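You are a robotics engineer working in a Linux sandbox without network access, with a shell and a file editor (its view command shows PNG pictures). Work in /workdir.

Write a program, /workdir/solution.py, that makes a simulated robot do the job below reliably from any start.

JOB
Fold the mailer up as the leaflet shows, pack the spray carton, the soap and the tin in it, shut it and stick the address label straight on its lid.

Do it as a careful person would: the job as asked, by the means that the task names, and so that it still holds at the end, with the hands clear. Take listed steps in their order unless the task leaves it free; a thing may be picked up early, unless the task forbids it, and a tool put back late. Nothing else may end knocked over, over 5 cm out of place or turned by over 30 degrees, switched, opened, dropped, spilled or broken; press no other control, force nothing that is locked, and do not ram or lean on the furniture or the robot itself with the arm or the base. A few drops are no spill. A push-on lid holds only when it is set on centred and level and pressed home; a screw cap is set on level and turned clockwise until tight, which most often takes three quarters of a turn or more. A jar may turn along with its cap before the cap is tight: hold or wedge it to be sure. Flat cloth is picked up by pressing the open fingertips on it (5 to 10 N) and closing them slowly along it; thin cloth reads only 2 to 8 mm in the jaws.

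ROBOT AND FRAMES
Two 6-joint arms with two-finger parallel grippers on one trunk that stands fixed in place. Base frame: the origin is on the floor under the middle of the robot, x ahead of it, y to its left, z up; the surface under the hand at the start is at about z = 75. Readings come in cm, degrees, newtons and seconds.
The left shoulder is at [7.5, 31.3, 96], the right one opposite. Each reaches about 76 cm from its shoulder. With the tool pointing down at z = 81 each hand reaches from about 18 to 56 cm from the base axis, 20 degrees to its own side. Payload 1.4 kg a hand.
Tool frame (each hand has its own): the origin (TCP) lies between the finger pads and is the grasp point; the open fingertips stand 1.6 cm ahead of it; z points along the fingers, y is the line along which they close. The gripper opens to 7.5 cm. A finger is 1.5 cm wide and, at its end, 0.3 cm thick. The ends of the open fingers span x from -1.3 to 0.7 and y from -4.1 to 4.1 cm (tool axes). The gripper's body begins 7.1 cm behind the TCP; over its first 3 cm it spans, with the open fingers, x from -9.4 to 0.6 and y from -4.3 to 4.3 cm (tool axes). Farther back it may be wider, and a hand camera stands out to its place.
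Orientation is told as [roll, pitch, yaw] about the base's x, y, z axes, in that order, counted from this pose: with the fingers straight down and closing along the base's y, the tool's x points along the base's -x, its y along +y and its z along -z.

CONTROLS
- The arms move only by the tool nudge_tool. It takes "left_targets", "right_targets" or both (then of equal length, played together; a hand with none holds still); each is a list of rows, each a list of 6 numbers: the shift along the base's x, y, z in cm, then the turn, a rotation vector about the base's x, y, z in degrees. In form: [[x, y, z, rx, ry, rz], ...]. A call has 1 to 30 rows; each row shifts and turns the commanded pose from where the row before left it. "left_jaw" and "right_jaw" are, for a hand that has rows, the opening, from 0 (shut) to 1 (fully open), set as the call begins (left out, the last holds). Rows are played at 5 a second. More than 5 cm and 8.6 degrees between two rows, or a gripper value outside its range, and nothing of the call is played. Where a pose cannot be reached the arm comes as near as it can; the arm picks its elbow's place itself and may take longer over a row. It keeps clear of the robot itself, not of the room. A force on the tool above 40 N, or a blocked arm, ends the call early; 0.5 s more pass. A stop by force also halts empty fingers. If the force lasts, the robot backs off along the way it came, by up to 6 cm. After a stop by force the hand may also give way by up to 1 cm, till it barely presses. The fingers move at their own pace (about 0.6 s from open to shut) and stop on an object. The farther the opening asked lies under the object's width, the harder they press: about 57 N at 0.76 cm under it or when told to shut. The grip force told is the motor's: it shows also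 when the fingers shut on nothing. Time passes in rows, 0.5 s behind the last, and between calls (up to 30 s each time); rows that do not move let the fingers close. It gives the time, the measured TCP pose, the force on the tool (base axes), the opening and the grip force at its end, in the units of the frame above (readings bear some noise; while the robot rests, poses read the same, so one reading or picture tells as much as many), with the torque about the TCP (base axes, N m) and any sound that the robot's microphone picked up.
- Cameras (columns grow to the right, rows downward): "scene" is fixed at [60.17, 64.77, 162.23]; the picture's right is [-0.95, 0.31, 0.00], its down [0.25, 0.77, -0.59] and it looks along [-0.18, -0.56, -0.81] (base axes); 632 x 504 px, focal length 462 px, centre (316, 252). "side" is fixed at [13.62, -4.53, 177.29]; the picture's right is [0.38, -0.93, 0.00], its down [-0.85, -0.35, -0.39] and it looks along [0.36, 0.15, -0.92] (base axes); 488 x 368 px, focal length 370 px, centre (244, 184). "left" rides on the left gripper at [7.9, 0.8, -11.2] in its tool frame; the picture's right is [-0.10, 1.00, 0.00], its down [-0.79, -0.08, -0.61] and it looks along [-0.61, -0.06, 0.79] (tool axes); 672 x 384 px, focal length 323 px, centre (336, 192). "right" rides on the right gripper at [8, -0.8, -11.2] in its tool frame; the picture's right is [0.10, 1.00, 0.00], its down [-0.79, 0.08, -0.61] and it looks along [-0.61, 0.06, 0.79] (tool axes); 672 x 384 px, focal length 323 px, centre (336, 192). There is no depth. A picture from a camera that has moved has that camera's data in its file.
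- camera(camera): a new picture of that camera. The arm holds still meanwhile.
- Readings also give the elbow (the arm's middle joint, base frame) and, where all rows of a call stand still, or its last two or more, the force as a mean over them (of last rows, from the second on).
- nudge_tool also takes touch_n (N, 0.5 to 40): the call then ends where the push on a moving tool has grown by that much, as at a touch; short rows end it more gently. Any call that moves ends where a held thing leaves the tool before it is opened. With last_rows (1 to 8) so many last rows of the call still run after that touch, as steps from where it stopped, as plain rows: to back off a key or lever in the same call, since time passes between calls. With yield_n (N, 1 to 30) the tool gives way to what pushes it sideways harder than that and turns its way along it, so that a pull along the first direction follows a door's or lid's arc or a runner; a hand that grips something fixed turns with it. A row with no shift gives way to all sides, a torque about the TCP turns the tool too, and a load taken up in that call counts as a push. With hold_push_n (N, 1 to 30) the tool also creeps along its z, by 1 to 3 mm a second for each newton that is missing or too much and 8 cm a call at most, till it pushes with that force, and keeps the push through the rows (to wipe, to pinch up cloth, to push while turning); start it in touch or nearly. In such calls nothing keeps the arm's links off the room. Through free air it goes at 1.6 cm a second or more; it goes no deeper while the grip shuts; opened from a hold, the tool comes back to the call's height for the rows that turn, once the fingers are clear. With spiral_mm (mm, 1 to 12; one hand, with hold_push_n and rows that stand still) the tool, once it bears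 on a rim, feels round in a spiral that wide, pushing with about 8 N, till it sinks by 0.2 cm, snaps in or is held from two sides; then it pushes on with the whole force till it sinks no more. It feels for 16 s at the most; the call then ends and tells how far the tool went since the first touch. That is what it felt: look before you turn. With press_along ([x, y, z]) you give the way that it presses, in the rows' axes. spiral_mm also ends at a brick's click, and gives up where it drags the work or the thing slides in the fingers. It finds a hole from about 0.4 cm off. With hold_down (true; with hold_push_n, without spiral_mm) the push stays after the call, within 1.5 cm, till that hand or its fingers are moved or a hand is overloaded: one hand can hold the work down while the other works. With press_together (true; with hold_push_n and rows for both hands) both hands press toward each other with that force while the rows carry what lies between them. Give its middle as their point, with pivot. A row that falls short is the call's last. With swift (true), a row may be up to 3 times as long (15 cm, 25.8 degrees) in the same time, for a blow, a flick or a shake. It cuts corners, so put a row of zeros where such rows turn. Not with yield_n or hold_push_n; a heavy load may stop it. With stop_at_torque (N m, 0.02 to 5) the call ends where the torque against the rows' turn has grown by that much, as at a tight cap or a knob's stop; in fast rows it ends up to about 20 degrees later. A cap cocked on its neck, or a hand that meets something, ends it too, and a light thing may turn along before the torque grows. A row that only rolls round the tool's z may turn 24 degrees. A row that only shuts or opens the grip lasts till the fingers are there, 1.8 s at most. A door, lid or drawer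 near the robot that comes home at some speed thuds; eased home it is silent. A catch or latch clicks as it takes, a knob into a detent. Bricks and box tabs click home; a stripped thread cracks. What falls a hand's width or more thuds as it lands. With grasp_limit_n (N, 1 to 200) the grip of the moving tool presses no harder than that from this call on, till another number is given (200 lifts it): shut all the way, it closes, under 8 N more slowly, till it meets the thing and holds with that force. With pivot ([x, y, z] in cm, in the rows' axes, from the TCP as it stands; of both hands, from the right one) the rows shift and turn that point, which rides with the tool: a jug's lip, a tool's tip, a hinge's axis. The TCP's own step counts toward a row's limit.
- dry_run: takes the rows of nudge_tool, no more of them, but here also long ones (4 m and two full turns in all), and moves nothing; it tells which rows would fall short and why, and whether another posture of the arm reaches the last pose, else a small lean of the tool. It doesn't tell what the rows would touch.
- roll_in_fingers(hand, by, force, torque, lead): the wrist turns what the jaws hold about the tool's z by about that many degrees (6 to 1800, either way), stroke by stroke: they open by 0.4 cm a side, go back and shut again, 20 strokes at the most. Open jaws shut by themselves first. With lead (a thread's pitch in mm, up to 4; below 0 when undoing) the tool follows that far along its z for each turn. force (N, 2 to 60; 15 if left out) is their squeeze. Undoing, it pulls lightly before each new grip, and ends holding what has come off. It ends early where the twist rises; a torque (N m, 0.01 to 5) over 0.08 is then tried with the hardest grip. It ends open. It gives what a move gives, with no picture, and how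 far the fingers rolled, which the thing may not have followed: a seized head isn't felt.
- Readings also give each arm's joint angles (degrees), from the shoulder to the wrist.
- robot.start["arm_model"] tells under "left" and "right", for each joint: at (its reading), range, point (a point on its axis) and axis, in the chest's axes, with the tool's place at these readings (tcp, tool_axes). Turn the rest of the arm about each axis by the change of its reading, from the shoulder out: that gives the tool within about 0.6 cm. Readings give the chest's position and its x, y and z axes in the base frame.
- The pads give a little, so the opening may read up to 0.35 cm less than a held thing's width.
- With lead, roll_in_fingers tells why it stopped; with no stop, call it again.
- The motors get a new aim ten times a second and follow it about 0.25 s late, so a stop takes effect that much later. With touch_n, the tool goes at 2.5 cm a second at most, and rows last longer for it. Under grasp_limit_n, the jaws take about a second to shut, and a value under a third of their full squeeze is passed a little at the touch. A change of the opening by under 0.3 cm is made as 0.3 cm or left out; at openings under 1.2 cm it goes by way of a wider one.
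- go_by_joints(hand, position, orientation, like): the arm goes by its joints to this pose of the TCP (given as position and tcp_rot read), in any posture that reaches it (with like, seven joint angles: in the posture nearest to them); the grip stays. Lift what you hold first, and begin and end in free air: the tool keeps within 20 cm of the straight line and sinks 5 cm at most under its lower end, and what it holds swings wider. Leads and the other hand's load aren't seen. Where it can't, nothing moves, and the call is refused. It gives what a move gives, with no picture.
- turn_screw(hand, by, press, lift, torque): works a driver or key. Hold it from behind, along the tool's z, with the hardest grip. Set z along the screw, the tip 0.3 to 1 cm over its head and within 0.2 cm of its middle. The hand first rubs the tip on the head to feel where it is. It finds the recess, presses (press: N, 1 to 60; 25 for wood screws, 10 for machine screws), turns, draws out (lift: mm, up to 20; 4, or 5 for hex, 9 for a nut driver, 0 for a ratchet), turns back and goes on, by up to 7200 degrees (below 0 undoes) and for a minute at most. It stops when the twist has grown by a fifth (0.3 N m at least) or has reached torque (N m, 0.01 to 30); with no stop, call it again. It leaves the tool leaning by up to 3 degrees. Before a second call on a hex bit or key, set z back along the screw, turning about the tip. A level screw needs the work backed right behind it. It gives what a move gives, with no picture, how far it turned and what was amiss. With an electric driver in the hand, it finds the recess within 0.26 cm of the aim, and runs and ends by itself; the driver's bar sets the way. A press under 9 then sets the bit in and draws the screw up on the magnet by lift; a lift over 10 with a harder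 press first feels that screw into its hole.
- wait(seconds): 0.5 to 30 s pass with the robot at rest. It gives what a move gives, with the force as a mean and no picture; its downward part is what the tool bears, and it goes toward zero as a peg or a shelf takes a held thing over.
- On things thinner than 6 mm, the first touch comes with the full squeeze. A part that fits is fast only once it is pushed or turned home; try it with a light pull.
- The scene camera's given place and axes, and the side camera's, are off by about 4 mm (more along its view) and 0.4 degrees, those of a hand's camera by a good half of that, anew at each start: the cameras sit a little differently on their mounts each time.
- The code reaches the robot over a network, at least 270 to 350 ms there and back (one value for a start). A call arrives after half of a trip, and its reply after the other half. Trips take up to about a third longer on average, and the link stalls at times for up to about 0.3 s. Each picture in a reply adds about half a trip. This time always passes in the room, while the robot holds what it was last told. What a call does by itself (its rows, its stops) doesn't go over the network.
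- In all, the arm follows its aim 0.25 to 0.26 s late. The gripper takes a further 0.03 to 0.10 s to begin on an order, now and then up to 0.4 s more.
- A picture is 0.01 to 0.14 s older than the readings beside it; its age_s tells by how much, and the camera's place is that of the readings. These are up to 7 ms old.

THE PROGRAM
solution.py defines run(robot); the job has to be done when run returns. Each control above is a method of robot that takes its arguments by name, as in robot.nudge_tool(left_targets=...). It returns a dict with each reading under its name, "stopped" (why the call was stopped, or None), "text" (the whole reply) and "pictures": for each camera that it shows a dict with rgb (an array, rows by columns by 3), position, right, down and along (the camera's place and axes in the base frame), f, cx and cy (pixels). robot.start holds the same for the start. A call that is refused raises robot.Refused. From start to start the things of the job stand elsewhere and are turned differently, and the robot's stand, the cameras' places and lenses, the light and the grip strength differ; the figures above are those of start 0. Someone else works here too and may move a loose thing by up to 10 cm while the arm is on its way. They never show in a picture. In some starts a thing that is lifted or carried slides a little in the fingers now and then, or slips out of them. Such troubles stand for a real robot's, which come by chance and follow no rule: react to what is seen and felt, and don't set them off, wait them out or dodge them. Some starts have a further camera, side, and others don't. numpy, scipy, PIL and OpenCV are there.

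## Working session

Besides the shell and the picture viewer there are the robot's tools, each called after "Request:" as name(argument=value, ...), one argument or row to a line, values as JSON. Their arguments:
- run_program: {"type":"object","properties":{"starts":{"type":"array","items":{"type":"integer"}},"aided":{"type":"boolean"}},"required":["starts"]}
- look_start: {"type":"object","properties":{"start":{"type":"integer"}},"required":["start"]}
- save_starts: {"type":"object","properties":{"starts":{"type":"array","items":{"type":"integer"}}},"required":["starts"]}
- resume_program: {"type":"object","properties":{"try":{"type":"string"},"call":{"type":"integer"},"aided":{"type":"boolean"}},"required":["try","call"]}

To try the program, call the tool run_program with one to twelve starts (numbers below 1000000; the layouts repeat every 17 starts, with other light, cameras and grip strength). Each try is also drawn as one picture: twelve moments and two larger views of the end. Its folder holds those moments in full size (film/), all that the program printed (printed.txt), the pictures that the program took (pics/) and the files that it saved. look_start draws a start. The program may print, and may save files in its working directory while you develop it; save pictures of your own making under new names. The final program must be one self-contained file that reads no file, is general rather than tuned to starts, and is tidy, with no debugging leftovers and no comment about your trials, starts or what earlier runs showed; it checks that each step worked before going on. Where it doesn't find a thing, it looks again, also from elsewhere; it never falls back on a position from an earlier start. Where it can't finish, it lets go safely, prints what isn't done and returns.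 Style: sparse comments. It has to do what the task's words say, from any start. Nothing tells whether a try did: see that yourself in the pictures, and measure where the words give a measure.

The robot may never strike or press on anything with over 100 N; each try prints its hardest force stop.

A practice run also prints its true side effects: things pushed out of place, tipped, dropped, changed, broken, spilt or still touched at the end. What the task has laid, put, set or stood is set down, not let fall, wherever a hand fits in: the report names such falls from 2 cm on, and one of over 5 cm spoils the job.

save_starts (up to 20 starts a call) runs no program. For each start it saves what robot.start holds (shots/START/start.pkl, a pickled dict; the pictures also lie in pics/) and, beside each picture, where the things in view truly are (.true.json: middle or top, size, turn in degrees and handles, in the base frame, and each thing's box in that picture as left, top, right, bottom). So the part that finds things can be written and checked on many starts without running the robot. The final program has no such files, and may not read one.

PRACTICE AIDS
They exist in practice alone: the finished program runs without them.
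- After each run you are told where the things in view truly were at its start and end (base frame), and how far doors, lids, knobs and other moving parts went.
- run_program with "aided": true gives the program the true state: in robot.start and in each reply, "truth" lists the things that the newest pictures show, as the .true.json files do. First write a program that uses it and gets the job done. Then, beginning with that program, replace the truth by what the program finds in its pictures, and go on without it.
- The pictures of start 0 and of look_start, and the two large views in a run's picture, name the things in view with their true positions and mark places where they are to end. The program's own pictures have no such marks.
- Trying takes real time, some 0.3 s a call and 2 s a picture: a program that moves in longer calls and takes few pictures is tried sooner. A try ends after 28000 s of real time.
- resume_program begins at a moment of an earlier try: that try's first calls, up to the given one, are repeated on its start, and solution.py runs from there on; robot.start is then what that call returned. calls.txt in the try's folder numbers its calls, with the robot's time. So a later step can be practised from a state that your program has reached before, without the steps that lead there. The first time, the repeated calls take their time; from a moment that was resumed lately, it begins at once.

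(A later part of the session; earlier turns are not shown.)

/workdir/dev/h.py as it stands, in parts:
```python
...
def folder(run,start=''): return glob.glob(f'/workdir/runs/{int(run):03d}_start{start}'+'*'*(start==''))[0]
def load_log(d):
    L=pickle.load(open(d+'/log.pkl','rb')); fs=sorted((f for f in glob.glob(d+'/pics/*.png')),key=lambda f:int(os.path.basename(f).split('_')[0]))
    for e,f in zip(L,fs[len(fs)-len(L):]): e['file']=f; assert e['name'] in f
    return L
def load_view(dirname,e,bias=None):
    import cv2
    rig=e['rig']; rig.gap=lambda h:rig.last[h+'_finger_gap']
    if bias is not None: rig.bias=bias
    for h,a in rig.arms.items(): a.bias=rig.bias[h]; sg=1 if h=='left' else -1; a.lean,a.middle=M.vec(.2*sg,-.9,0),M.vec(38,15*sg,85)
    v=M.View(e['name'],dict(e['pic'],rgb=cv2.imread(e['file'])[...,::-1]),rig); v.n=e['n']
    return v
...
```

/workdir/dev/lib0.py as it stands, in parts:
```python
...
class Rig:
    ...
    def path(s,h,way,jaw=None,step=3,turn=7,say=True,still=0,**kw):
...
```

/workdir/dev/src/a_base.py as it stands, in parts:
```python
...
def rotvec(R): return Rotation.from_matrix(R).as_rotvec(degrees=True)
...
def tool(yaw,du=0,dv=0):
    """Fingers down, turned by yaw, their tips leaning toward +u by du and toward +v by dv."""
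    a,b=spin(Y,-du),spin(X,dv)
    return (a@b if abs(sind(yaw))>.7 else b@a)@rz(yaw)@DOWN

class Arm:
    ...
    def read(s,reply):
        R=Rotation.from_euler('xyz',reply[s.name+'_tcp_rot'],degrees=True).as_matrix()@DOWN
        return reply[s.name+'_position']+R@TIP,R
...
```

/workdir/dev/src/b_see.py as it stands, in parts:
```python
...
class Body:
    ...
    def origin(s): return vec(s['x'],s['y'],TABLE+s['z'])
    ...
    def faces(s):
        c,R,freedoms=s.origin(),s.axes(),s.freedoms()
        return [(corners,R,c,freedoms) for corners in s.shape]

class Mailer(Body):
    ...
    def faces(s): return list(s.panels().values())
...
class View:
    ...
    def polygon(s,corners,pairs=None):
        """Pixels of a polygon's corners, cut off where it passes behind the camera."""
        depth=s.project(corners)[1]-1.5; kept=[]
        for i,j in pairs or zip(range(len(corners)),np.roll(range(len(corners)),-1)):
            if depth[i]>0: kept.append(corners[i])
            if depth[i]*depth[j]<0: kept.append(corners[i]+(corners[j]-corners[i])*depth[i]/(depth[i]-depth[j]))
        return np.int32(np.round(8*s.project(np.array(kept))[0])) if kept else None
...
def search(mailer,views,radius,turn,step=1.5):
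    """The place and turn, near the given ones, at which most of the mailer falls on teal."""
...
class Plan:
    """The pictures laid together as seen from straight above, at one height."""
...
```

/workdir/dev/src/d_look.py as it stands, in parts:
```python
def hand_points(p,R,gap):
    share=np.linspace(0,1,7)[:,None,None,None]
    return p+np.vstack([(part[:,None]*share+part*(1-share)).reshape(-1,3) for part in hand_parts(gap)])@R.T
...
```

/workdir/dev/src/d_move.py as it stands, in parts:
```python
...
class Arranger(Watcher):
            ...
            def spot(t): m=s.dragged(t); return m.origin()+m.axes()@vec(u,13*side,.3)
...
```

```bash
cd /workdir; for s in 77 78 80 81 82 83 84; do echo "## $s"; awk '/== bar_walls/{f=1} /== roll_wall/{f=0} f' runs/109_start$s/o.txt | grep -E "L13[456]|L150|L152|L108 r" | sed -E 's/ +/ /g; s/\. / /g; s/\[ /\[/g' | cut -c1-150; done
```

```text
## 77
#284 L134 l [-0.9 4 6.5] e [0.1 -0.1 0.3] F [-1 0 11] g 7.48 | front=73 lfear=104
#285 L135 l [-0.6 4 6.6] e [0.1 -0 0 ] F [-1 -2 12] g 6.67 | front=79
#286 L135 l [-0.3 4 6.4] e [0.1 0 -0 ] F [-3 -2 15] g 5.83 | front=84 lfear=102
#287 L135 l [0 4 6.2] e [-0 0.1 -0 ] F [-4 -1 17] g 4.97 | front=89 lbear=89 lfear=99
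#288 L136 l [0 4 6.2] e [-0.1 0.1 -0.1] F [-1 -1 20] g 4.97 | 
#291 L108 r [2.1 -16.4 14.3] e [0.1 -0.1 0.4] F [1 1 -2] g 3.51 | front=90
 @295 L152 at [40.7 18.1 0.1] err [0.4 0.1 0.1] 612 0.94 ltop:7/1 lbear:94/89 | F 89.5/89.5 B 89.9/90.9
#296 L150 l [-0 3.9 6.2] e [-0 0.1 0 ] F [0 1 21] g 5.64 | back=88 front=87 lid=0
 @300 L152 at [40.7 18.1 0.1] err [0.4 0.1 0.1] 613 0.93 ltop:8/1 | F 87.1/87.1 B 87.2/87.6
## 78
#312 L134 l [-0.9 4 6.5] e [0.1 -0.4 0.4] F [0 1 10] g 7.49 | lfear=108
#313 L135 l [-0.6 4 6.6] e [0.1 -0.1 0.2] F [-2 -2 13] g 6.68 | front=78 lfear=107
#314 L135 l [-0.3 4 6.4] e [-0.3 -0.1 0.2] F [-5 -1 16] g 5.81 | front=81 lfear=105 lid=-1
#315 L135 l [-0 4 6.2] e [-0.3 0 0.1] F [-5 -2 18] g 4.93 | front=87 lbear=89 lfear=103
#316 L136 l [-0 4 6.2] e [-0.3 0.1 0.1] F [-1 1 20] g 4.93 | lfear=102
#319 L108 r [2.1 -16.6 14.3] e [0.1 0.3 0.4] F [1 1 -2] g 3.5 | 
 @323 L152 at [40.7 18.4 0.3] err [0 0.3 0.3] 547 0.96 lfear:90/102 rfear:87/103 | F 88.1/87.1 B 89.8/90.8
#324 L150 l [-0.1 3.7 6.2] e [-0.3 0.1 0.1] F [-4 -2 21] g 5.42 | back=88 front=86 lwin=-1
 @328 L152 at [40.7 18.4 0.3] err [0 0.3 0.3] 541 0.95 lfear:90/102 rfear:87/103 | F 86.7/85.7 B 87.6/88.2
## 80
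#302 L134 l [-1.1 4 6.5] e [0 -0.1 0.5] F [0 0 10] g 7.49 | lfear=106
#303 L135 l [-0.7 4 6.6] e [-0.2 -0.1 0.2] F [-1 -2 14] g 6.7 | front=74
#304 L135 l [-0.3 4 6.4] e [0 -0.1 0.2] F [-2 -2 16] g 5.86 | front=82
#305 L135 l [0 4 6.2] e [-0.1 0 0.2] F [-4 -2 18] g 4.99 | front=88 lfear=104
#306 L136 l [0 4 6.2] e [-0.2 -0 0.1] F [-1 0 21] g 4.99 | lfear=103
#309 L108 r [2.1 -16.4 14.3] e [0.1 0 -0 ] F [1 0 -1] g 3.5 | 
 @313 L152 at [40.7 16.1 0.4] err [-0.1 0.4 0.4] 549 0.92 rfear:87/103 lfear:93/103 | F 88.8/88.3 B 90.4/90.7
#314 L150 l [-0 3.9 6.2] e [-0.1 0.1 0.2] F [-4 0 22] g 5.57 | back=87 front=87 lfear=101 lid=0
 @318 L152 at [40.7 16.1 0.4] err [-0.1 0.4 0.4] 542 0.82 rfear:87/103 lfear:93/101 | F 87.8/87.2 B 86.9/86.8
## 81
#263 L134 l [-1.1 4 6.5] e [0.1 0 0.4] F [-4 2 13] g 7.5 | front=73 lfear=107 lid=-2 rbear=89
#264 L135 l [-0.7 4 6.6] e [0.4 -0.1 0.1] F [-3 -3 14] g 6.64 | front=83 lid=-5 lwin=-2
#265 L135 l [-0.3 4 6.4] e [0.4 0 0 ] F [-4 -2 17] g 5.88 | front=89 lfear=106
#266 L135 l [0 4 6.2] e [0.4 0.1 0 ] F [-4 -1 18] g 4.96 | front=92 lbear=87 lfear=104 lid=-3
#267 L136 l [0 4 6.2] e [0.3 0.1 -0.1] F [-3 -2 22] g 4.96 | lfear=103
#270 L108 r [2 -16.3 14.3] e [-0.2 0 -0 ] F [-3 0 -1] g 3.47 | 
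 @274 L152 at [40.6 3 -0 ] err [-0.2 0.3 -0 ] 855 0.97 lfear:90/103 rfear:85/103 | F 95.6/92.5 B 89.5/91.0
#275 L150 l [0.1 3.9 6.2] e [0.9 0.1 0.1] F [-1 -1 21] g 6.41 | back=79 lid=0 lwin=-1
 @279 L152 at [40.7 3 -0 ] err [-0.1 0.3 -0 ] 664 0.96 lfear:90/103 rfear:85/103 | F 93.4/92.5 B 78.9/79.1
#280 L150 l [-0 3.9 6.2] e [0.8 0.2 0 ] F [0 -1 21] g 6.41 | 
#281 L150 l [-0 3.9 6.2] e [0.8 0.3 -0 ] F [0 -1 22] g 6.41 | 
#282 L150 l [-0 3.9 6.2] e [0.8 0.3 -0 ] F [-1 0 22] g 6.38 | 
#283 L150 l [-0 3.9 6.2] e [0.7 0.2 -0 ] F [0 0 22] g 6.38 | 
#284 L150 l [-0 3.9 6.2] e [0.6 0.2 -0.1] F [2 0 21] g 6.38 | 
#285 L150 l [-0 3.9 6.2] e [0.6 0.2 -0.1] F [0 -1 22] g 6.38 | 
#286 L150 l [-0 3.9 6.2] e [0.7 0.2 -0 ] F [2 -1 20] g 6.38 | 
#287 L150 l [-0 3.9 6.2] e [0.6 0.2 -0 ] F [4 -1 22] g 6.38 | back=80
#288 L150 l [-0 3.9 6.2] e [0.6 0.2 -0 ] F [3 0 22] g 6.36 | 
#289 L150 l [-0 3.9 6.2] e [0.6 0.2 -0 ] F [5 -1 22] g 6.36 | 
#290 L150 l [-0 3.9 6.2] e [0.5 0.2 -0 ] F [7 0 21] g 6.36 | 
#291 L150 l [-0 3.9 6.2] e [0.5 0.2 -0 ] F [8 0 22] g 6.36 | @=(40.7, 2.7, 0, 0)
#292 L150 l [-0 3.9 6.2] e [0.3 0.2 0 ] F [7 -1 22] g 6.33 | back=81 front=91
#293 L150 l [-0 3.9 6.2] e [0.1 0.1 0.1] F [9 -1 22] g 6.33 | back=83 front=89 lfear=104
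#294 L150 l [-0 3.9 6.2] e [-0.4 0.1 0.1] F [9 1 23] g 6.36 | back=86 front=85 lbear=88
#295 L150 l [-0 3.9 6.2] e [-0.6 0.1 0.2] F [4 1 23] g 6.38 | back=88 front=82 lfear=105
 @299 L152 at [40.8 3 -0.1] err [0.1 0.3 -0.1] 723 0.95 lfear:90/105 rfear:85/103 | F 81.9/82.3 B 88.2/88.3
#300 L150 l [-0 3.9 6.2] e [-0.7 0.1 0.1] F [5 0 22] g 5.85 | back=90 front=84 lid=-2
 @304 L152 at [40.7 3 -0.1] err [-0 0.3 -0.1] 793 0.97 lfear:90/105 rfear:86/103 | F 85.3/84.3 B 89.1/90.4
#305 L150 l [0.1 3.8 6.2] e [-0.7 0.1 0.1] F [4 0 23] g 5.82 | lbear=89
#306 L150 l [0.1 3.8 6.2] e [-0.7 0.1 0.1] F [4 -1 24] g 5.82 | 
#307 L150 l [0.1 3.8 6.2] e [-0.6 0.1 0.1] F [2 -1 23] g 5.82 | front=85
#308 L150 l [0.1 3.8 6.2] e [-0.6 0.2 0.1] F [3 -1 23] g 5.82 | back=89
#309 L150 l [0.1 3.8 6.2] e [-0.4 0.2 0.1] F [4 -1 21] g 5.85 | back=88 front=87
#310 L150 l [0.1 3.8 6.2] e [-0.5 0.1 0.1] F [2 0 21] g 5.85 | @=(40.6, 2.7, 0, 0)
 @314 L152 at [40.7 3.1 -0.3] err [0.1 0.4 -0.3] 594 0.96 lfear:90/105 rfear:86/103 | F 86.7/86.9 B 86.8/87.8
## 82
#253 L134 l [-1.3 4 6.6] e [-0 -0.3 0.5] F [-2 -1 12] g 7.5 | front=70 lfear=107
#254 L135 l [-0.8 4 6.6] e [0.6 -0.2 0.3] F [0 -3 14] g 6.67 | front=82 lid=-2
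#255 L135 l [-0.4 4 6.4] e [0.5 -0 0.2] F [-3 -3 16] g 5.81 | front=88 lfear=103 lid=-1
#256 L135 l [-0 4 6.2] e [0.4 0.1 0.2] F [-5 -2 19] g 4.98 | front=92 lfear=101
#257 L136 l [-0 4 6.2] e [0.3 0.1 0.1] F [-5 -1 23] g 4.97 | 
#260 L108 r [2 -16.3 14.3] e [-0.3 -0.1 0.1] F [-6 -1 -2] g 3.48 | @=(40.7, 2.8, 1, 0)
 @264 L152 at [40.6 3 0.6] err [-0.1 0.2 0.6] 650 0.94 lbear:95/89 | F 93.3/92.5 B 89.7/90.8
#265 L150 l [0 3.9 6.2] e [0.7 0.1 0.2] F [-1 -1 22] g 6.08 | @=(40.7, 2.8, 0, 0) back=82 lfear=100 lid=0
 @269 L152 at [40.6 3 0.6] err [-0.1 0.2 0.6] 690 0.95 | F 93.4/92.5 B 81.3/81.5
#270 L150 l [0 3.9 6.2] e [0.6 0.2 0.1] F [0 0 23] g 6.08 | 
#271 L150 l [0 3.9 6.2] e [0.7 0.2 0.2] F [-2 0 22] g 6.08 | 
#272 L150 l [0 3.9 6.2] e [0.7 0.3 0.2] F [-1 -1 21] g 6.08 | 
#273 L150 l [0 3.9 6.2] e [0.6 0.3 0.1] F [-1 0 23] g 6.08 | 
#274 L150 l [0 3.9 6.2] e [0.5 0.2 0.1] F [1 -1 22] g 6.08 | 
#275 L150 l [0 3.9 6.2] e [0.5 0.2 0.1] F [-1 -1 23] g 6.07 | lbear=90
#276 L150 l [0 3.9 6.2] e [0.5 0.3 0.2] F [2 -1 22] g 6.07 | 
#277 L150 l [0 3.9 6.2] e [0.5 0.3 0.2] F [2 -2 22] g 6.06 | 
#278 L150 l [0 3.9 6.2] e [0.5 0.2 0.1] F [5 -1 22] g 6.06 | @=(40.6, 2.8, 0, 0)
#279 L150 l [0 3.9 6.2] e [0.4 0.2 0.2] F [5 -1 24] g 6.04 | back=83
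#280 L150 l [0 3.9 6.2] e [0.2 0.3 0.2] F [5 0 24] g 6.04 | back=84 front=91
#281 L150 l [0 3.9 6.2] e [0 0.2 0.2] F [6 1 23] g 6.04 | back=85 front=89 lfear=101
#282 L150 l [0 3.9 6.2] e [-0.1 0.2 0.2] F [7 1 24] g 6.04 | @=(40.6, 2.8, 1, 0) back=86 front=88
#283 L150 l [0 3.9 6.2] e [-0.3 0.2 0.2] F [8 0 23] g 6.04 | back=87 front=87
#284 L150 l [0 3.9 6.2] e [-0.2 0.2 0.2] F [4 0 23] g 6.04 | 
 @288 L152 at [40.7 3 0.6] err [0.1 0.2 -0.4] 684 0.96 | F 88.3/86.8 B 87.6/87.3
## 83
#258 L134 l [-1.1 4 6.6] e [-0 -0.2 0.3] F [-1 0 10] g 7.5 | front=71 lfear=107
#259 L135 l [-0.7 4 6.6] e [0.5 -0.2 0 ] F [-1 -3 13] g 6.67 | front=82 lid=-3
#260 L135 l [-0.3 4 6.4] e [0.5 -0 -0 ] F [-2 -3 16] g 5.81 | front=90 lfear=105
#261 L135 l [0 4 6.2] e [0.3 0.1 -0 ] F [-5 -2 18] g 5.01 | front=92 lbear=89 lfear=103 lid=-1
#262 L136 l [0 4 6.2] e [0.2 0.1 -0.1] F [-2 -3 22] g 4.99 | 
#265 L108 r [2.2 -16.2 14.3] e [-0 -0 -0.1] F [-1 0 -2] g 3.47 | 
 @269 L152 at [40.7 2.9 0.3] err [-0.4 0.3 0.3] 613 0.95 lfear:90/103 | F 93.0/92.5 B 90.8/91.5
#270 L150 l [-0 3.9 6.2] e [0.6 0.1 -0 ] F [0 0 21] g 6.19 | back=81 lfear=102 lid=0
 @274 L152 at [40.7 2.9 0.4] err [-0.4 0.3 0.4] 704 0.96 lfear:89/102 | F 91.8/92.5 B 81.2/81.3
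#275 L150 l [-0.1 3.9 6.2] e [0.6 0.1 -0 ] F [0 -2 20] g 6.21 | 
#276 L150 l [-0.1 3.9 6.2] e [0.7 0.1 0 ] F [-2 -2 22] g 6.19 | 
#277 L150 l [-0.1 3.9 6.2] e [0.6 0.2 -0.1] F [-2 -2 21] g 6.19 | 
#278 L150 l [-0.1 3.9 6.2] e [0.5 0.2 -0.1] F [0 0 23] g 6.18 | 
#279 L150 l [-0.1 3.9 6.2] e [0.5 0.2 -0.1] F [2 -1 23] g 6.18 | back=82
#280 L150 l [-0.1 3.9 6.2] e [0.4 0.2 -0.1] F [3 -1 23] g 6.18 | 
#281 L150 l [-0.1 3.9 6.2] e [0.4 0.2 -0.1] F [2 -1 23] g 6.18 | 
#282 L150 l [-0.1 3.9 6.2] e [0.4 0.2 -0.1] F [3 -1 22] g 6.16 | @=(41.0, 2.6, 0, 0)
#283 L150 l [-0.1 3.9 6.2] e [0.4 0.2 -0.1] F [5 -1 23] g 6.16 | 
#284 L150 l [-0.1 3.9 6.2] e [0.2 0.2 -0 ] F [6 0 23] g 6.14 | back=83 front=91
#285 L150 l [-0.1 3.9 6.2] e [0.1 0.2 -0 ] F [5 0 22] g 6.14 | back=84 front=90
#286 L150 l [-0.1 3.9 6.2] e [-0.2 0.1 0 ] F [6 0 23] g 6.16 | back=86 front=88
#287 L150 l [-0.1 3.9 6.2] e [-0.1 0.2 0 ] F [6 0 22] g 6.16 | 
 @291 L152 at [40.6 2.9 0.4] err [-0.4 0.3 0.4] 641 0.94 lfear:89/102 | F 86.0/87.7 B 85.5/85.5
## 84
#254 L134 l [-1.1 4 6.5] e [-0.3 -0.1 0.2] F [-2 -1 10] g 7.5 | lfear=106
#255 L135 l [-0.7 4 6.6] e [-0.3 -0.1 -0.1] F [-3 -2 12] g 6.7 | front=76
#256 L135 l [-0.3 4 6.4] e [-0.4 -0.1 -0 ] F [-5 -2 15] g 5.85 | front=82 lfear=105
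#257 L135 l [-0 4 6.2] e [-0.6 0.1 0 ] F [-5 -2 18] g 4.98 | front=87 lfear=103
#258 L136 l [-0 4 6.2] e [-0.6 0.1 -0.1] F [-3 -1 20] g 4.98 | 
#261 L108 r [2 -16.3 14.3] e [0.2 0.2 0.5] F [-1 0 1] g 3.5 | lbear=89
 @265 L152 at [40.7 11.9 1.2] err [-0.3 0.4 0.2] 661 0.98 lfear:93/103 lbear:95/89 rbear:87/81 | F 89.3/87.4 B 89.8/90.7
#266 L150 l [-0 3.9 6.2] e [-0.7 0.1 0 ] F [-4 0 22] g 5.54 | back=89 front=84 lfear=102
 @270 L152 at [40.7 11.9 1.2] err [-0.3 0.4 0.2] 566 0.84 lfear:93/102 lbear:95/89 | F 86.0/84.5 B 88.3/88.8
```

```bash
cd /workdir; cat > solution.py <<'E'
import sys; sys.path.insert(0,'/workdir/dev'); import h, re, pickle, numpy as np
M=h.M
def run(robot):
    a=M.Arm(robot.start,'right'); p0,R0=a.read(robot.start); p0=p0-R0@M.TIP; out=[]; f=open('o.txt','w')
    for y in (-42,-31,-22,-12):
      for z in (76.5,82,88,94):
        for yaw,du in ((0,0),(0,20),(45,0),(-45,0),(75,10),(-75,10),(90,0)):
            R=M.tool(yaw,du); p=M.vec(33,y,z)-R@M.TIP
            rows=[list(np.r_[p-p0,M.rotvec(R@R0.T)])]+[[-.7,0,0,0,0,0]]*29
            r=robot.dry_run(right_targets=rows); t=r['text']
            out.append((y,z,yaw,du,t)); 
    pickle.dump(out,open('guard.pkl','wb')); print(out[0][-1],file=f)
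E
```

```text
(no output)
```

Request:
run_program(
  starts=[78],
  aided=true,
)

```text
start 78: the program ran to its end; ended at 44 s after 112 calls; force stops 0; side effects: none; picture: runs/110_start78/film.png
truly, at the start (base frame, cm): mailer middle [29.0, 2.5, 75.1], turned -112.0 degrees; spray carton middle [53.5, 31.6, 75.9], turned 167.0 degrees; mailer inside top [29.3, 2.4, 75.3], turned -112.0 degrees; soap middle [21.7, -29.3, 75.8], turned 73.0 degrees; tin middle [26.9, 31.8, 75.8], turned 62.0 degrees; address label middle [36.8, -28.7, 82.5], turned -71.0 degrees; mailer right back ear middle [32.7, -12.0, 75.1], turned to 0.0 degrees (shut 90.0, open 0.0); mailer left outer wall middle [34.0, 14.8, 75.1], turned to -0.0 degrees (shut 90.0, open 0.0); mailer left front ear middle [25.2, 17.0, 75.1], turned to -0.0 degrees (shut 90.0, open 0.0); mailer left wall top middle [35.4, 18.4, 75.1], turned to 0.0 degrees (shut 90.0, open 0.0); mailer right outer wall middle [23.9, -9.8, 75.1], turned to -0.0 degrees (shut 90.0, open 0.0); mailer left inner wall middle [36.8, 21.8, 75.1], turned to 0.0 degrees (shut 90.0, open 0.0); mailer right wall top middle [22.5, -13.3, 75.1], turned to 0.0 degrees (shut 90.0, open 0.0); mailer right lid wing middle [41.4, -14.7, 75.1], turned to 0.0 degrees (shut 90.0, open 0.0); mailer back wall middle [37.4, -0.9, 75.1], turned to -0.0 degrees (shut 90.0, open 0.0); mailer right inner wall middle [21.1, -16.7, 75.1], turned to 0.0 degrees (shut 90.0, open 0.0)
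truly, at the end (base frame, cm): mailer middle [29.0, 2.5, 75.1], turned -112.0 degrees; spray carton middle [53.5, 31.6, 75.9], turned 167.0 degrees; mailer inside top [29.3, 2.4, 75.3], turned -112.0 degrees; soap middle [21.7, -29.3, 75.8], turned 73.0 degrees; tin middle [26.9, 31.8, 75.8], turned 62.0 degrees; address label middle [36.8, -28.7, 82.5], turned -71.0 degrees; mailer right back ear middle [32.7, -12.0, 75.1], turned to 0.0 degrees (shut 90.0, open 0.0); mailer left outer wall middle [34.0, 14.8, 75.1], turned to -0.0 degrees (shut 90.0, open 0.0); mailer left front ear middle [25.2, 17.0, 75.1], turned to -0.0 degrees (shut 90.0, open 0.0); mailer left wall top middle [35.4, 18.4, 75.1], turned to 0.0 degrees (shut 90.0, open 0.0); mailer right outer wall middle [23.9, -9.8, 75.1], turned to -0.0 degrees (shut 90.0, open 0.0); mailer left inner wall middle [36.8, 21.8, 75.1], turned to 0.0 degrees (shut 90.0, open 0.0); mailer right wall top middle [22.5, -13.3, 75.1], turned to 0.0 degrees (shut 90.0, open 0.0); mailer right lid wing middle [41.4, -14.7, 75.1], turned to 0.0 degrees (shut 90.0, open 0.0); mailer back wall middle [37.4, -0.9, 75.1], turned to -0.0 degrees (shut 90.0, open 0.0); mailer right inner wall middle [21.1, -16.7, 75.1], turned to 0.0 degrees (shut 90.0, open 0.0)
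truly, parts that move: mailer right back ear turns from 90 (shut) to 0 (open) degrees: 0 at the start, 0 to 0 on the way, 0 at the end; mailer left outer wall turns from 90 (shut) to 0 (open) degrees: -0 at the start, -0 to -0 on the way, -0 at the end; mailer left front ear turns from 90 (shut) to 0 (open) degrees: -0 at the start, -0 to -0 on the way, -0 at the end; mailer left wall top turns from 90 (shut) to 0 (open) degrees: 0 at the start, 0 to 0 on the way, 0 at the end; mailer right outer wall turns from 90 (shut) to 0 (open) degrees: -0 at the start, -0 to -0 on the way, -0 at the end; mailer left inner wall turns from 90 (shut) to 0 (open) degrees: 0 at the start, 0 to 0 on the way, 0 at the end; mailer right wall top turns from 90 (shut) to 0 (open) degrees: 0 at the start, 0 to 0 on the way, 0 at the end; mailer right lid wing turns from 90 (shut) to 0 (open) degrees: 0 at the start, 0 to 0 on the way, 0 at the end
```

```bash
cd /workdir; cat runs/110_start78/o.txt | cut -c1-900; cat > /tmp/g.py <<'E'
import sys; sys.path.insert(0,'/workdir/dev'); import h,pickle,re,numpy as np
M=h.M
out=pickle.load(open('/workdir/runs/110_start78/guard.pkl','rb')); last=None
for y,z,yaw,du,t in out:
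    m=re.search(r'[Rr]ows? (\d+)',t); why='body' if 'body' in t else t[:0]+re.sub(r'.*?\(','',t)[:25]
    k=int(m[1]) if m else 31; x=33-.7*(k-2)
    P=M.hand_points(M.vec(x,y,z),M.tool(yaw,du),0); i=P[:,0].argmin()
    if (y,z)!=last: print(); print(y,z,end=': '); last=(y,z)
    print(f'[{yaw},{du}] {x:.1f} ({P[i,0]:.1f},z{P[i,2]:.0f}) {why[:4]}',end=' | ')
E
python3 /tmp/g.py
```

```text
right hand would fall short: row 25, 26, 27, 28, 29, 30 (row 25: the arm would meet the robot's body; short by 0.8 cm and 0.0 degrees; no clear posture reaches the last pose from here)

-42 76.5: [0,0] 16.9 (6.7,z89) body | [0,20] 30.2 (15.3,z88) body | [45,0] 21.1 (12.3,z89) body | [-45,0] 18.3 (9.5,z89) body | [75,10] 23.9 (16.5,z91) body | [-75,10] 23.9 (16.5,z91) body | [90,0] 22.5 (18.2,z85) body | 
-42 82: [0,0] 16.9 (6.7,z94) body | [0,20] 18.3 (3.4,z93) body | [45,0] 20.4 (11.6,z94) body | [-45,0] 17.6 (8.8,z94) body | [75,10] 22.5 (15.1,z97) body | [-75,10] 22.5 (15.1,z97) body | [90,0] 21.1 (16.8,z91) body | 
-42 88: [0,0] 12.7 (2.5,z100) ever | [0,20] 13.4 (-1.5,z99) body | [45,0] 12.7 (3.9,z100) ever | [-45,0] 15.5 (6.7,z100) body | [75,10] 17.6 (10.2,z103) body | [-75,10] 16.9 (9.5,z103) body | [90,0] 19.7 (15.4,z97) 1 is | 
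-42 94: [0,0] 12.7 (2.5,z106) ever | [0,20] 12.7 (-2.2,z105) ever | [45,0] 12.7 (3.9,z106) ever | [-45,0] 12.7 (3.9,z106) ever | [75,10] 16.2 (8.8,z109) 1 is | [-75,10] 12.7 (5.3,z109) ever | [90,0] 19.7 (15.4,z103) 1 is | 
-31 76.5: [0,0] 20.4 (10.2,z89) body | [0,20] 30.2 (15.3,z88) body | [45,0] 21.1 (12.3,z89) body | [-45,0] 21.1 (12.3,z89) body | [75,10] 23.9 (16.5,z91) body | [-75,10] 23.9 (16.5,z91) body | [90,0] 22.5 (18.2,z85) body | 
-31 82: [0,0] 22.5 (12.3,z94) body | [0,20] 25.3 (10.4,z93) body | [45,0] 20.4 (11.6,z94) body | [-45,0] 20.4 (11.6,z94) body | [75,10] 22.5 (15.1,z97) body | [-75,10] 22.5 (15.1,z97) body | [90,0] 21.1 (16.8,z91) body | 
-31 88: [0,0] 21.8 (11.6,z100) body | [0,20] 26.7 (11.8,z99) body | [45,0] 16.9 (8.1,z100) body | [-45,0] 15.5 (6.7,z100) body | [75,10] 20.4 (13.0,z103) body | [-75,10] 20.4 (13.0,z103) body | [90,0] 19.0 (14.7,z97) body | 
-31 94: [0,0] 14.8 (4.6,z106) body | [0,20] 21.8 (6.9,z105) body | [45,0] 16.2 (7.4,z106) body | [-45,0] 15.5 (6.7,z106) body | [75,10] 18.3 (10.9,z109) body | [-75,10] 18.3 (10.9,z109) body | [90,0] 17.6 (13.3,z103) body | 
-22 76.5: [0,0] 18.3 (8.1,z89) body | [0,20] 30.2 (15.3,z88) body | [45,0] 21.1 (12.3,z89) body | [-45,0] 21.1 (12.3,z89) body | [75,10] 23.9 (16.5,z91) body | [-75,10] 23.9 (16.5,z91) body | [90,0] 22.5 (18.2,z85) body | 
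-22 82: [0,0] 17.6 (7.4,z94) body | [0,20] 19.0 (4.1,z93) body | [45,0] 20.4 (11.6,z94) body | [-45,0] 20.4 (11.6,z94) body | [75,10] 22.5 (15.1,z97) body | [-75,10] 22.5 (15.1,z97) body | [90,0] 21.1 (16.8,z91) body | 
-22 88: [0,0] 12.7 (2.5,z100) ever | [0,20] 19.0 (4.1,z99) body | [45,0] 18.3 (9.5,z100) body | [-45,0] 16.2 (7.4,z100) body | [75,10] 15.5 (8.1,z103) body | [-75,10] 19.0 (11.6,z103) body | [90,0] 14.1 (9.8,z97) body | 
-22 94: [0,0] 12.7 (2.5,z106) ever | [0,20] 13.4 (-1.5,z105) body | [45,0] 12.7 (3.9,z106) ever | [-45,0] 14.1 (5.3,z106) body | [75,10] 12.7 (5.3,z109) ever | [-75,10] 16.9 (9.5,z109) body | [90,0] 12.7 (8.4,z103) ever | 
-12 76.5: [0,0] 16.9 (6.7,z89) body | [0,20] 30.2 (15.3,z88) body | [45,0] 21.1 (12.3,z89) body | [-45,0] 21.1 (12.3,z89) body | [75,10] 23.9 (16.5,z91) body | [-75,10] 23.9 (16.5,z91) body | [90,0] 22.5 (18.2,z85) body | 
-12 82: [0,0] 16.9 (6.7,z94) body | [0,20] 18.3 (3.4,z93) body | [45,0] 20.4 (11.6,z94) body | [-45,0] 20.4 (11.6,z94) body | [75,10] 22.5 (15.1,z97) body | [-75,10] 22.5 (15.1,z97) 1 is | [90,0] 21.1 (16.8,z91) body | 
-12 88: [0,0] 12.7 (2.5,z100) ever | [0,20] 12.7 (-2.2,z99) ever | [45,0] 12.7 (3.9,z100) ever | [-45,0] 12.7 (3.9,z100) ever | [75,10] 12.7 (5.3,z103) ever | [-75,10] 22.5 (15.1,z103) 1 is | [90,0] 12.7 (8.4,z97) ever | 
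-12 94: [0,0] 12.7 (2.5,z106) ever | [0,20] 12.7 (-2.2,z105) ever | [45,0] 12.7 (3.9,z106) ever | [-45,0] 12.7 (3.9,z106) ever | [75,10] 12.7 (5.3,z109) ever | [-75,10] 22.5 (15.1,z109) 1 is | [90,0] 12.7 (8.4,z103) ever | 
```

View /workdir/runs/110_start78/pics/000_scene.png

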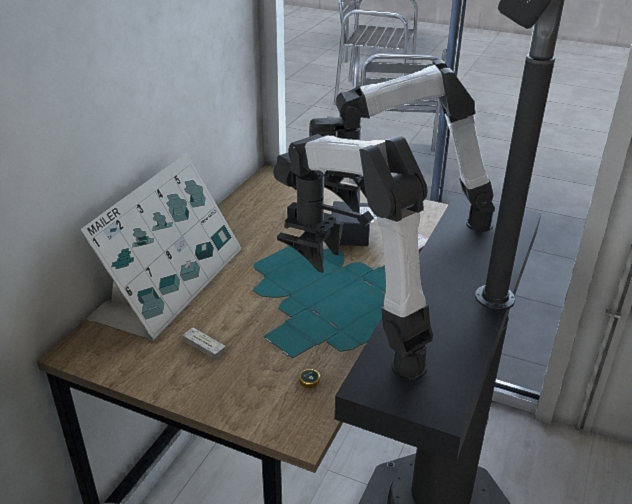

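```bash
cd /workdir; python3 dev/mont.py 109_start80 3 .7 396 400 402 404 414 416; cp /tmp/m.png /tmp/m1.png; python3 dev/mont.py 109_start82 3 .7 348; python3 -c "
import cv2,numpy as np
a=cv2.imread('/tmp/m1.png');b=cv2.imread('/tmp/m.png');cv2.imwrite('/tmp/m.png',np.vstack([a,b]))"
```

```text
/workdir/runs/109_start80 1Traceback (most recent call last):
  File "/workdir/dev/mont.py", line 20, in <module>
    cv2.imwrite('/tmp/m.png',np.vstack([np.hstack(ims[i:i+cols]) for i in range(0,len(ims),cols)]))
                             ~~~~~~~~~^^^^^^^^^^^^^^^^^^^^^^^^^^^^^^^^^^^^^^^^^^^^^^^^^^^^^^^^^^^^
    return _nx.concatenate(arrs, 0, dtype=dtype, casting=casting)
           ~~~~~~~~~~~~~~~^^^^^^^^^^^^^^^^^^^^^^^^^^^^^^^^^^^^^^^
ValueError: need at least one array to concatenate
```

View /tmp/m.png

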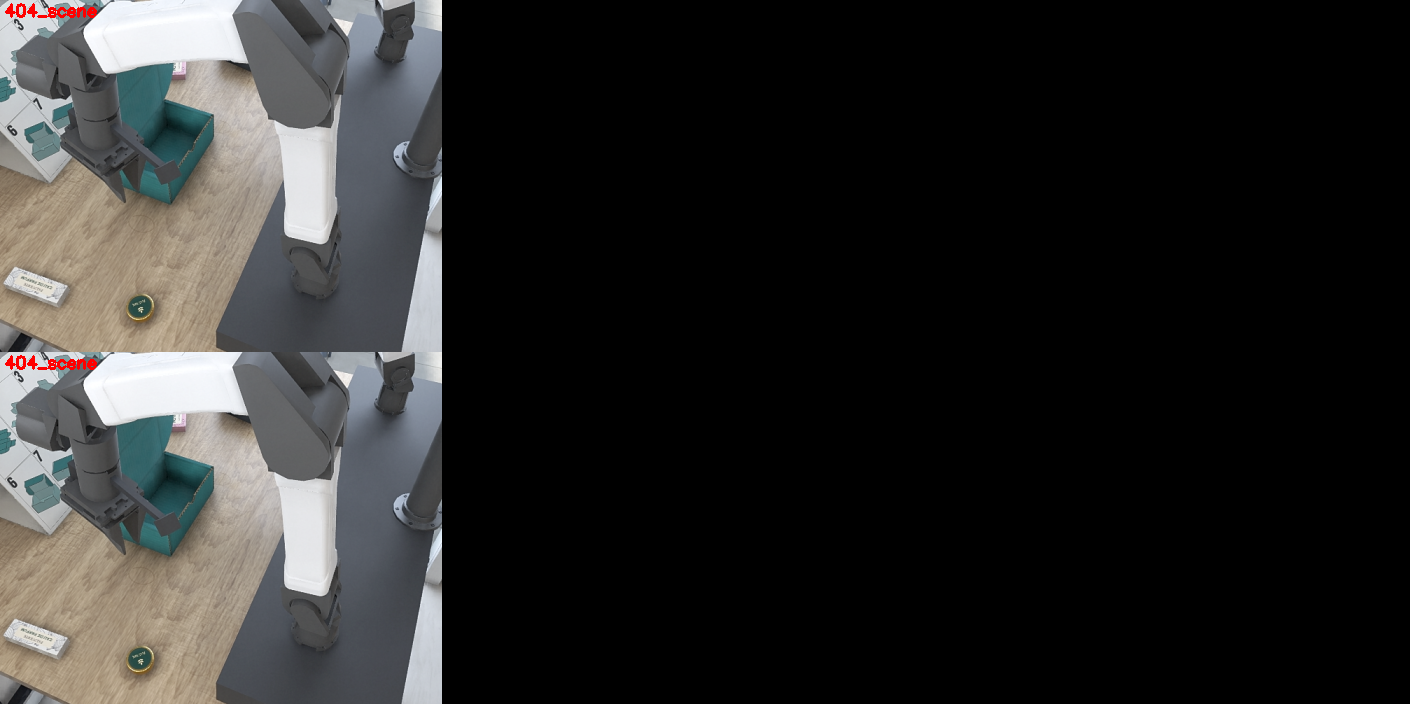

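```bash
cd /workdir; cat > /tmp/f1.py <<'E'
import sys; sys.path.insert(0,'/workdir/dev'); import h,numpy as np,cv2
M=h.M; ims=[]
for run,st,kind,ns in ((109,80,M.Tin,(396,402,414,416)),(109,82,M.Carton,(348,)),(109,80,M.Carton,(378,))):
    d=h.folder(run,st); L=h.load_log(d)
    for e in L:
        if e['n'] in ns:
            v=h.load_view(d,e); t=e['T'][kind.name]; c=np.array(t['centre'])
            th,like=M.Plan([v],kind.size[2]).spot(kind,c); f=M.fit(th,[v],dict(x=1,y=1,yaw=10),(1,.7,.5,.3,.3))
            print(e['n'],e['name'],c,round(like,2),th.pose,f.origin(),f.support)
            im=cv2.imread(e['file']); im[v.robot>0]=im[v.robot>0]//2+np.uint8([0,0,60])
            for corners,R,tt,_ in f.faces(): cv2.polylines(im,[v.polygon(tt+corners@R.T)],True,(0,255,255),1,shift=3)
            ims.append(im)
cv2.imwrite('/tmp/m.png',np.vstack([np.hstack(ims[i:i+2]) for i in (0,2,4)]))
E
python3 /tmp/f1.py
```

```text
396 left [30.9 41.1 75.8] 0.47 {'x': np.float64(30.5), 'y': np.float64(41.0), 'z': 0.0, 'yaw': 0, 'pitch': 0.0, 'roll': 0.0} [30.75 41.34 75.  ] (21, 0.5833333333333334)
402 left [30.9 41.1 75.8] 0.53 {'x': np.float64(25.0), 'y': np.float64(51.5), 'z': 0.0, 'yaw': 0, 'pitch': 0.0, 'roll': 0.0} [24.44 51.28 75.  ] (13, 0.3611111111111111)
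414 left [30.9 41.1 75.8] 0.46 {'x': np.float64(30.5), 'y': np.float64(41.0), 'z': 0.0, 'yaw': 0, 'pitch': 0.0, 'roll': 0.0} [30.76 41.33 75.  ] (30, 0.8333333333333334)
416 left [30.9 41.1 75.8] 0.55 {'x': np.float64(25.0), 'y': np.float64(51.5), 'z': 0.0, 'yaw': 0, 'pitch': 0.0, 'roll': 0.0} [24.55 51.31 75.  ] (13, 0.3611111111111111)
348 left [50.5 34.7 75.9] 0.65 {'x': np.float64(50.5), 'y': np.float64(33.0), 'z': 0.0, 'yaw': 84, 'pitch': 0.0, 'roll': 0.0} [50.59 33.56 75.  ] (72, 0.3769633507853403)
378 left [49.  44.7 75.9] 0.72 {'x': np.float64(49.5), 'y': np.float64(45.0), 'z': 0.0, 'yaw': 0, 'pitch': 0.0, 'roll': 0.0} [49.18 45.02 75.  ] (103, 0.5659340659340659)
```

View /tmp/m.png

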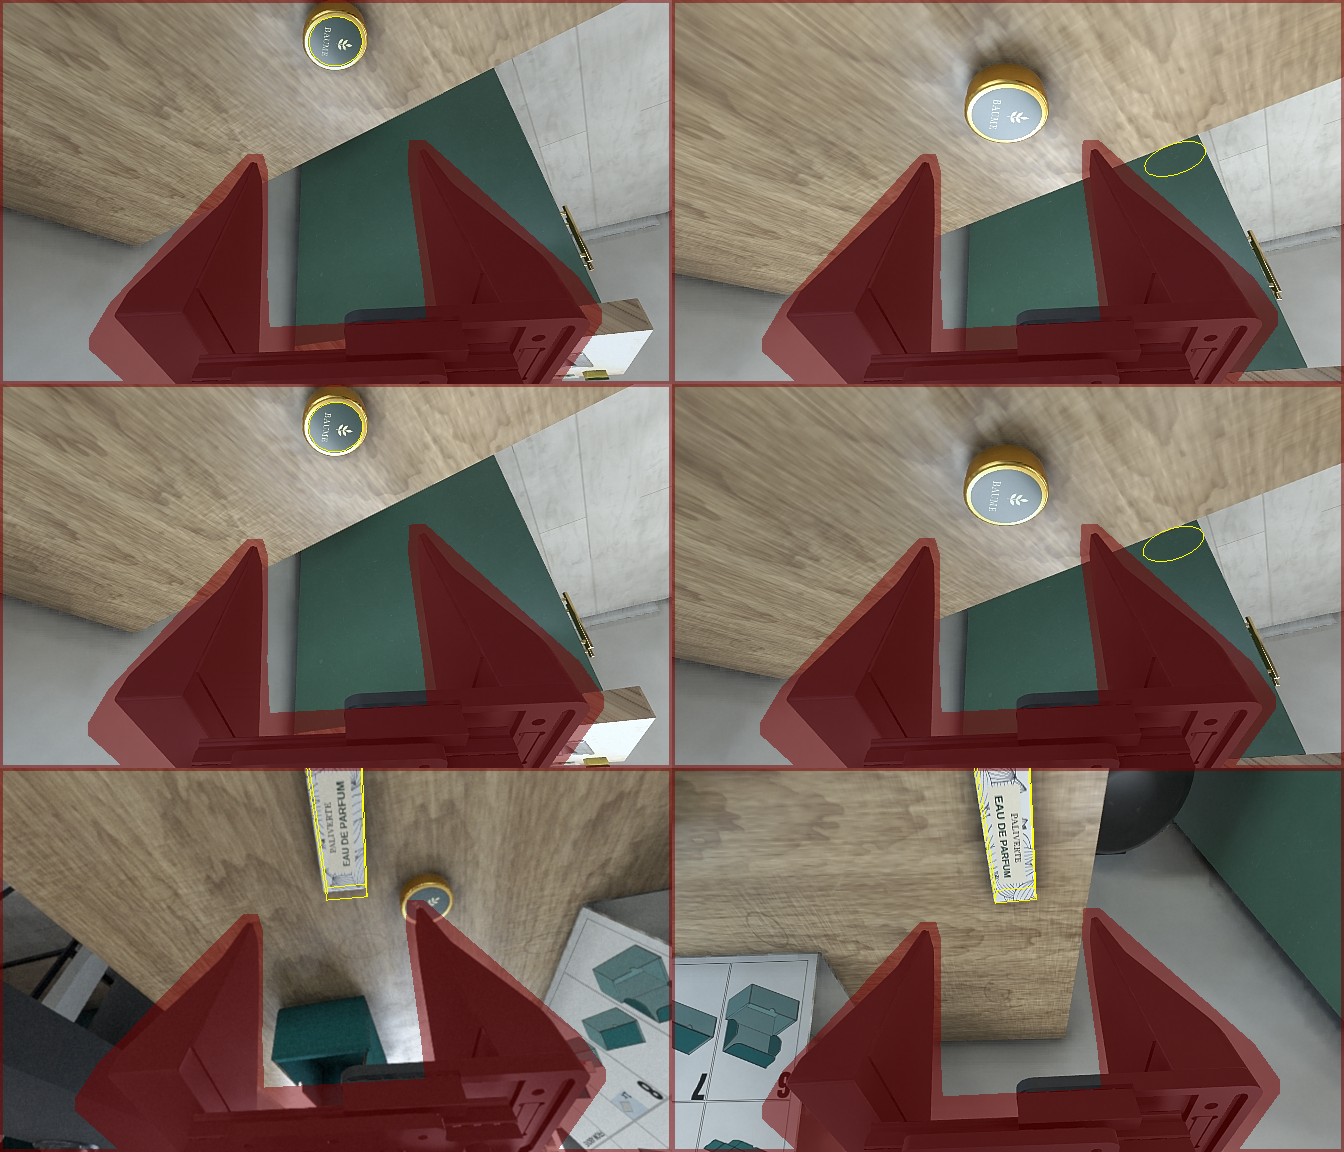

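```bash
cd /workdir; python3 dev/o.py 109 78 328:362 v | cut -c1-170; for s in 77 80 81 82 83 84; do grep -A0 -E "== (seat_wall|unbar|leave_walls)" runs/109_start$s/o.txt | sed -E 's/ +/ /g' | cut -c1-110; done
```

```text
### 109_start78
 @328 L152 at [40.7 18.4 0.3] err [0 0.3 0.3] 541 0.95 lfear:90/102 rfear:87/103 | F 86.7/85.7 B 87.6/88.2
== roll_wall -1 call 328 t 542 | back=88 front=86 lbear=90 lfear=102 @40.7,18.1,0
#329 L10 r [-0.5 -26 1.2] e [0.2 0.2 0.3] F [0 -1 2] g 0.0 |
#330 L171 r [-0.5 -19.9 1.6] e [-0.1 -3.5 -1.3] F [-7 -16 10] g 0.0 | rtop=0
#331 L172 r [-0.5 -12.8 9.4] e [0.3 -0.7 -0.1] F [-4 -7 0] g 0.0 | back=87 front=87 rinn=57 rout=45 rtop=15
#332 L173 r [-0.5 -14 8.8] e [0.2 0 0.6] F [2 2 1] g 7.49 | rinn=44 rout=70 rtop=10
#333 L174 r [-0.5 -8.4 6.1] e [0 -0.2 -0.1] F [-4 -6 2] g 7.49 | rbear=91 rinn=88 rout=90 rtop=18
#334 L175 r [-0.5 -7.5 5.1] e [-0.1 0.1 -0.2] F [-3 -5 1] g 5.81 | rinn=105 rtop=16
#335 L175 r [-0.5 -7.7 4.2] e [-0.2 0 -0.3] F [-5 -5 1] g 4.62 | rfear=94 rinn=121 rout=88 rtop=15
#336 L176 r [3 -8.2 3.6] e [-1.2 0.2 -0.4] F [2 4 -1] g 3.81 | rfear=92 rinn=135 rout=90 rtop=13
#337 L177 r [3 -9.5 3.2] e [-0.7 0.8 0.1] F [0 5 0] g 2.31 | lfear=101 rbear=90 rfear=90 rinn=134 rtop=26
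#338 grip r 2.27 4.8 @=(40.8, 18.1, 0, 0) rinn=133 rtop=27
== seat_wall -1 call 338 t 567 | rfear=90 rinn=133 rout=90 rtop=27 @40.8,18.1,0
#339 L182 r [3 -9.5 3.2] e [-0.6 0.6 0.1] F [0 1 -1] g 1.93 | rinn=132 rtop=33
#340 grip r 0.84 50.6 @=(40.8, 18.1, 1, 0) lbear=91 rinn=125 rtop=54
#341 L184 r [3 -9.5 3.2] e [-0.5 0 0] F [1 6 1] g 0.91 | rinn=121 rtop=59
#342 L185 r [3 -9.5 2] e [-0.6 -0.2 -0.4] F [-3 4 23] g 0.91 | rinn=117 rtop=63
#343 L188 r [3 -9.5 2] e [-0.3 0.1 0.2] F [-3 -1 10] g 0.91 | rinn=116 rtop=64
#344 grip r 2.42 0.3 rbear=89 rfear=89 rinn=107 rout=89 rtop=59
#345 L188 r [3 -9.5 2] e [-0.3 0.8 -0.2] F [-3 -2 19] g 2.42 | rinn=90 rtop=76
#346 L189 r [3 -9.5 2.2] e [-0.2 0.8 0] F [1 3 3] g 2.42 | rinn=93 rtop=72
#347 L182 r [3 -9.5 3.2] e [-0.1 0.7 0.1] F [1 2 -3] g 2.42 | rinn=108 rtop=56
#348 grip r 0.8 53.4 rbear=90 rfear=90 rinn=120 rout=90 rtop=60
#349 L184 r [3 -9.5 3.2] e [-0.1 0 0.1] F [0 6 0] g 0.88 |
#350 L185 r [3 -9.5 2] e [-0.3 -0.3 -0.4] F [-2 2 21] g 0.91 | @=(40.9, 18.1, 1, 0) rinn=113 rtop=67
#351 L188 r [3 -9.5 2] e [0 0.1 0.2] F [-1 0 8] g 0.91 | rinn=112 rtop=68
#352 grip r 2.42 0.1 rbear=89 rfear=89 rinn=102 rout=89 rtop=64
#353 L188 r [3 -9.5 2] e [-0.2 1 -0.3] F [-2 -2 18] g 2.42 | front=88 rinn=77 rtop=88
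#354 L189 r [3 -9.5 2.2] e [0 0.7 -0.1] F [0 1 2] g 2.42 | rinn=85 rtop=81
#355 L182 r [3 -9.5 3.2] e [-0.1 0.4 0.1] F [-1 -2 -3] g 2.42 | rinn=102 rtop=65
#356 grip r 0.84 54.1 rbear=90 rfear=90 rinn=112 rout=90 rtop=69
#357 L184 r [3 -9.5 3.2] e [-0 0 0.2] F [2 7 0] g 0.91 | rinn=111
 !! 358 ['heard: click, click']
#358 L185 r [3 -9.5 2] e [-0.3 -0.2 -0.5] F [-1 3 21] g 0.94 | rinn=100 rtop=80
#359 grip r 1.33 0.1 rinn=92 rtop=88
#360 L187 r [3 -9.5 2] e [-0.2 0.2 -0.4] F [-1 1 22] g 1.33 | rinn=90 rtop=91
#361 L189 r [3 -9.5 2.2] e [0.1 0.8 -0.1] F [3 6 2] g 2.42 | rinn=89
#362 grip r 0.88 36.2 rinn=90
== unbar call 362 t 612 | rinn=90 rtop=91 @40.9,18.1,1
== seat_wall -1 call 310 t 523 | back=86 front=89 rfear=90 rinn=134 rout=90 rtop=26 @40.3,18.1,0
--
== unbar call 334 t 568 | rinn=90 rtop=90 @40.4,18.0,1
--
== seat_wall 1 call 356 t 605 | lbear=89 lfear=90 linn=65 lout=89 ltop=97 @41.5,9.6,0
--
== leave_walls call 367 t 623 | back=89 linn=90 ltop=90 @41.5,9.8,0
== seat_wall -1 call 328 t 543 | lbear=92 rfear=91 rinn=64 rout=89 rtop=98 @40.9,15.8,0
--
== unbar call 336 t 557 | rinn=89 rtop=91 @41.1,15.8,1
--
== seat_wall 1 call 358 t 593 | lbear=89 lfear=89 linn=72 lout=89 ltop=92 @42.3,9.3,0
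--
== leave_walls call 366 t 608 | linn=90 ltop=90 @42.3,9.4,-1
== seat_wall -1 call 324 t 525 | rfear=89 rinn=65 rout=89 rtop=97 @40.6,2.8,0
--
== unbar call 332 t 539 | lbear=92 rinn=89 rtop=91 @40.7,2.8,0
--
== seat_wall 1 call 354 t 576 | lbear=89 lfear=89 linn=73 lout=89 ltop=91 @41.9,2.6,0
--
== leave_walls call 362 t 590 | linn=90 @42.0,2.7,0
== seat_wall -1 call 298 t 482 | rfear=90 rinn=67 rout=89 rtop=96 @40.6,2.8,1
--
== unbar call 306 t 496 | lbear=93 rinn=90 rtop=91 @40.6,2.8,1
--
== seat_wall 1 call 328 t 532 | lbear=89 lfear=89 linn=66 lout=89 ltop=96 @41.8,2.5,-1
--
== leave_walls call 336 t 545 | linn=90 ltop=90 @41.9,2.7,-1
== seat_wall -1 call 301 t 478 | lbear=91 rfear=89 rinn=66 rout=89 rtop=97 @41.0,2.6,1
--
== unbar call 309 t 492 | rinn=90 rtop=91 @41.0,2.6,1
--
== seat_wall 1 call 331 t 527 | lbear=89 lfear=89 linn=76 lout=89 ltop=89 @42.5,2.2,-1
--
== leave_walls call 347 t 555 | linn=90 @42.5,2.4,0
== seat_wall -1 call 280 t 461 | back=87 front=87 rbear=90 rfear=90 rinn=64 rout=89 rtop=98 @41.1,11.6,1
--
== unbar call 291 t 478 | rinn=90 rtop=90 @41.3,11.6,2
--
== seat_wall 1 call 313 t 513 | lfear=89 linn=64 lout=89 ltop=98 @42.4,9.3,0
--
== leave_walls call 324 t 532 | linn=90 ltop=91 @42.2,9.9,-1
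```

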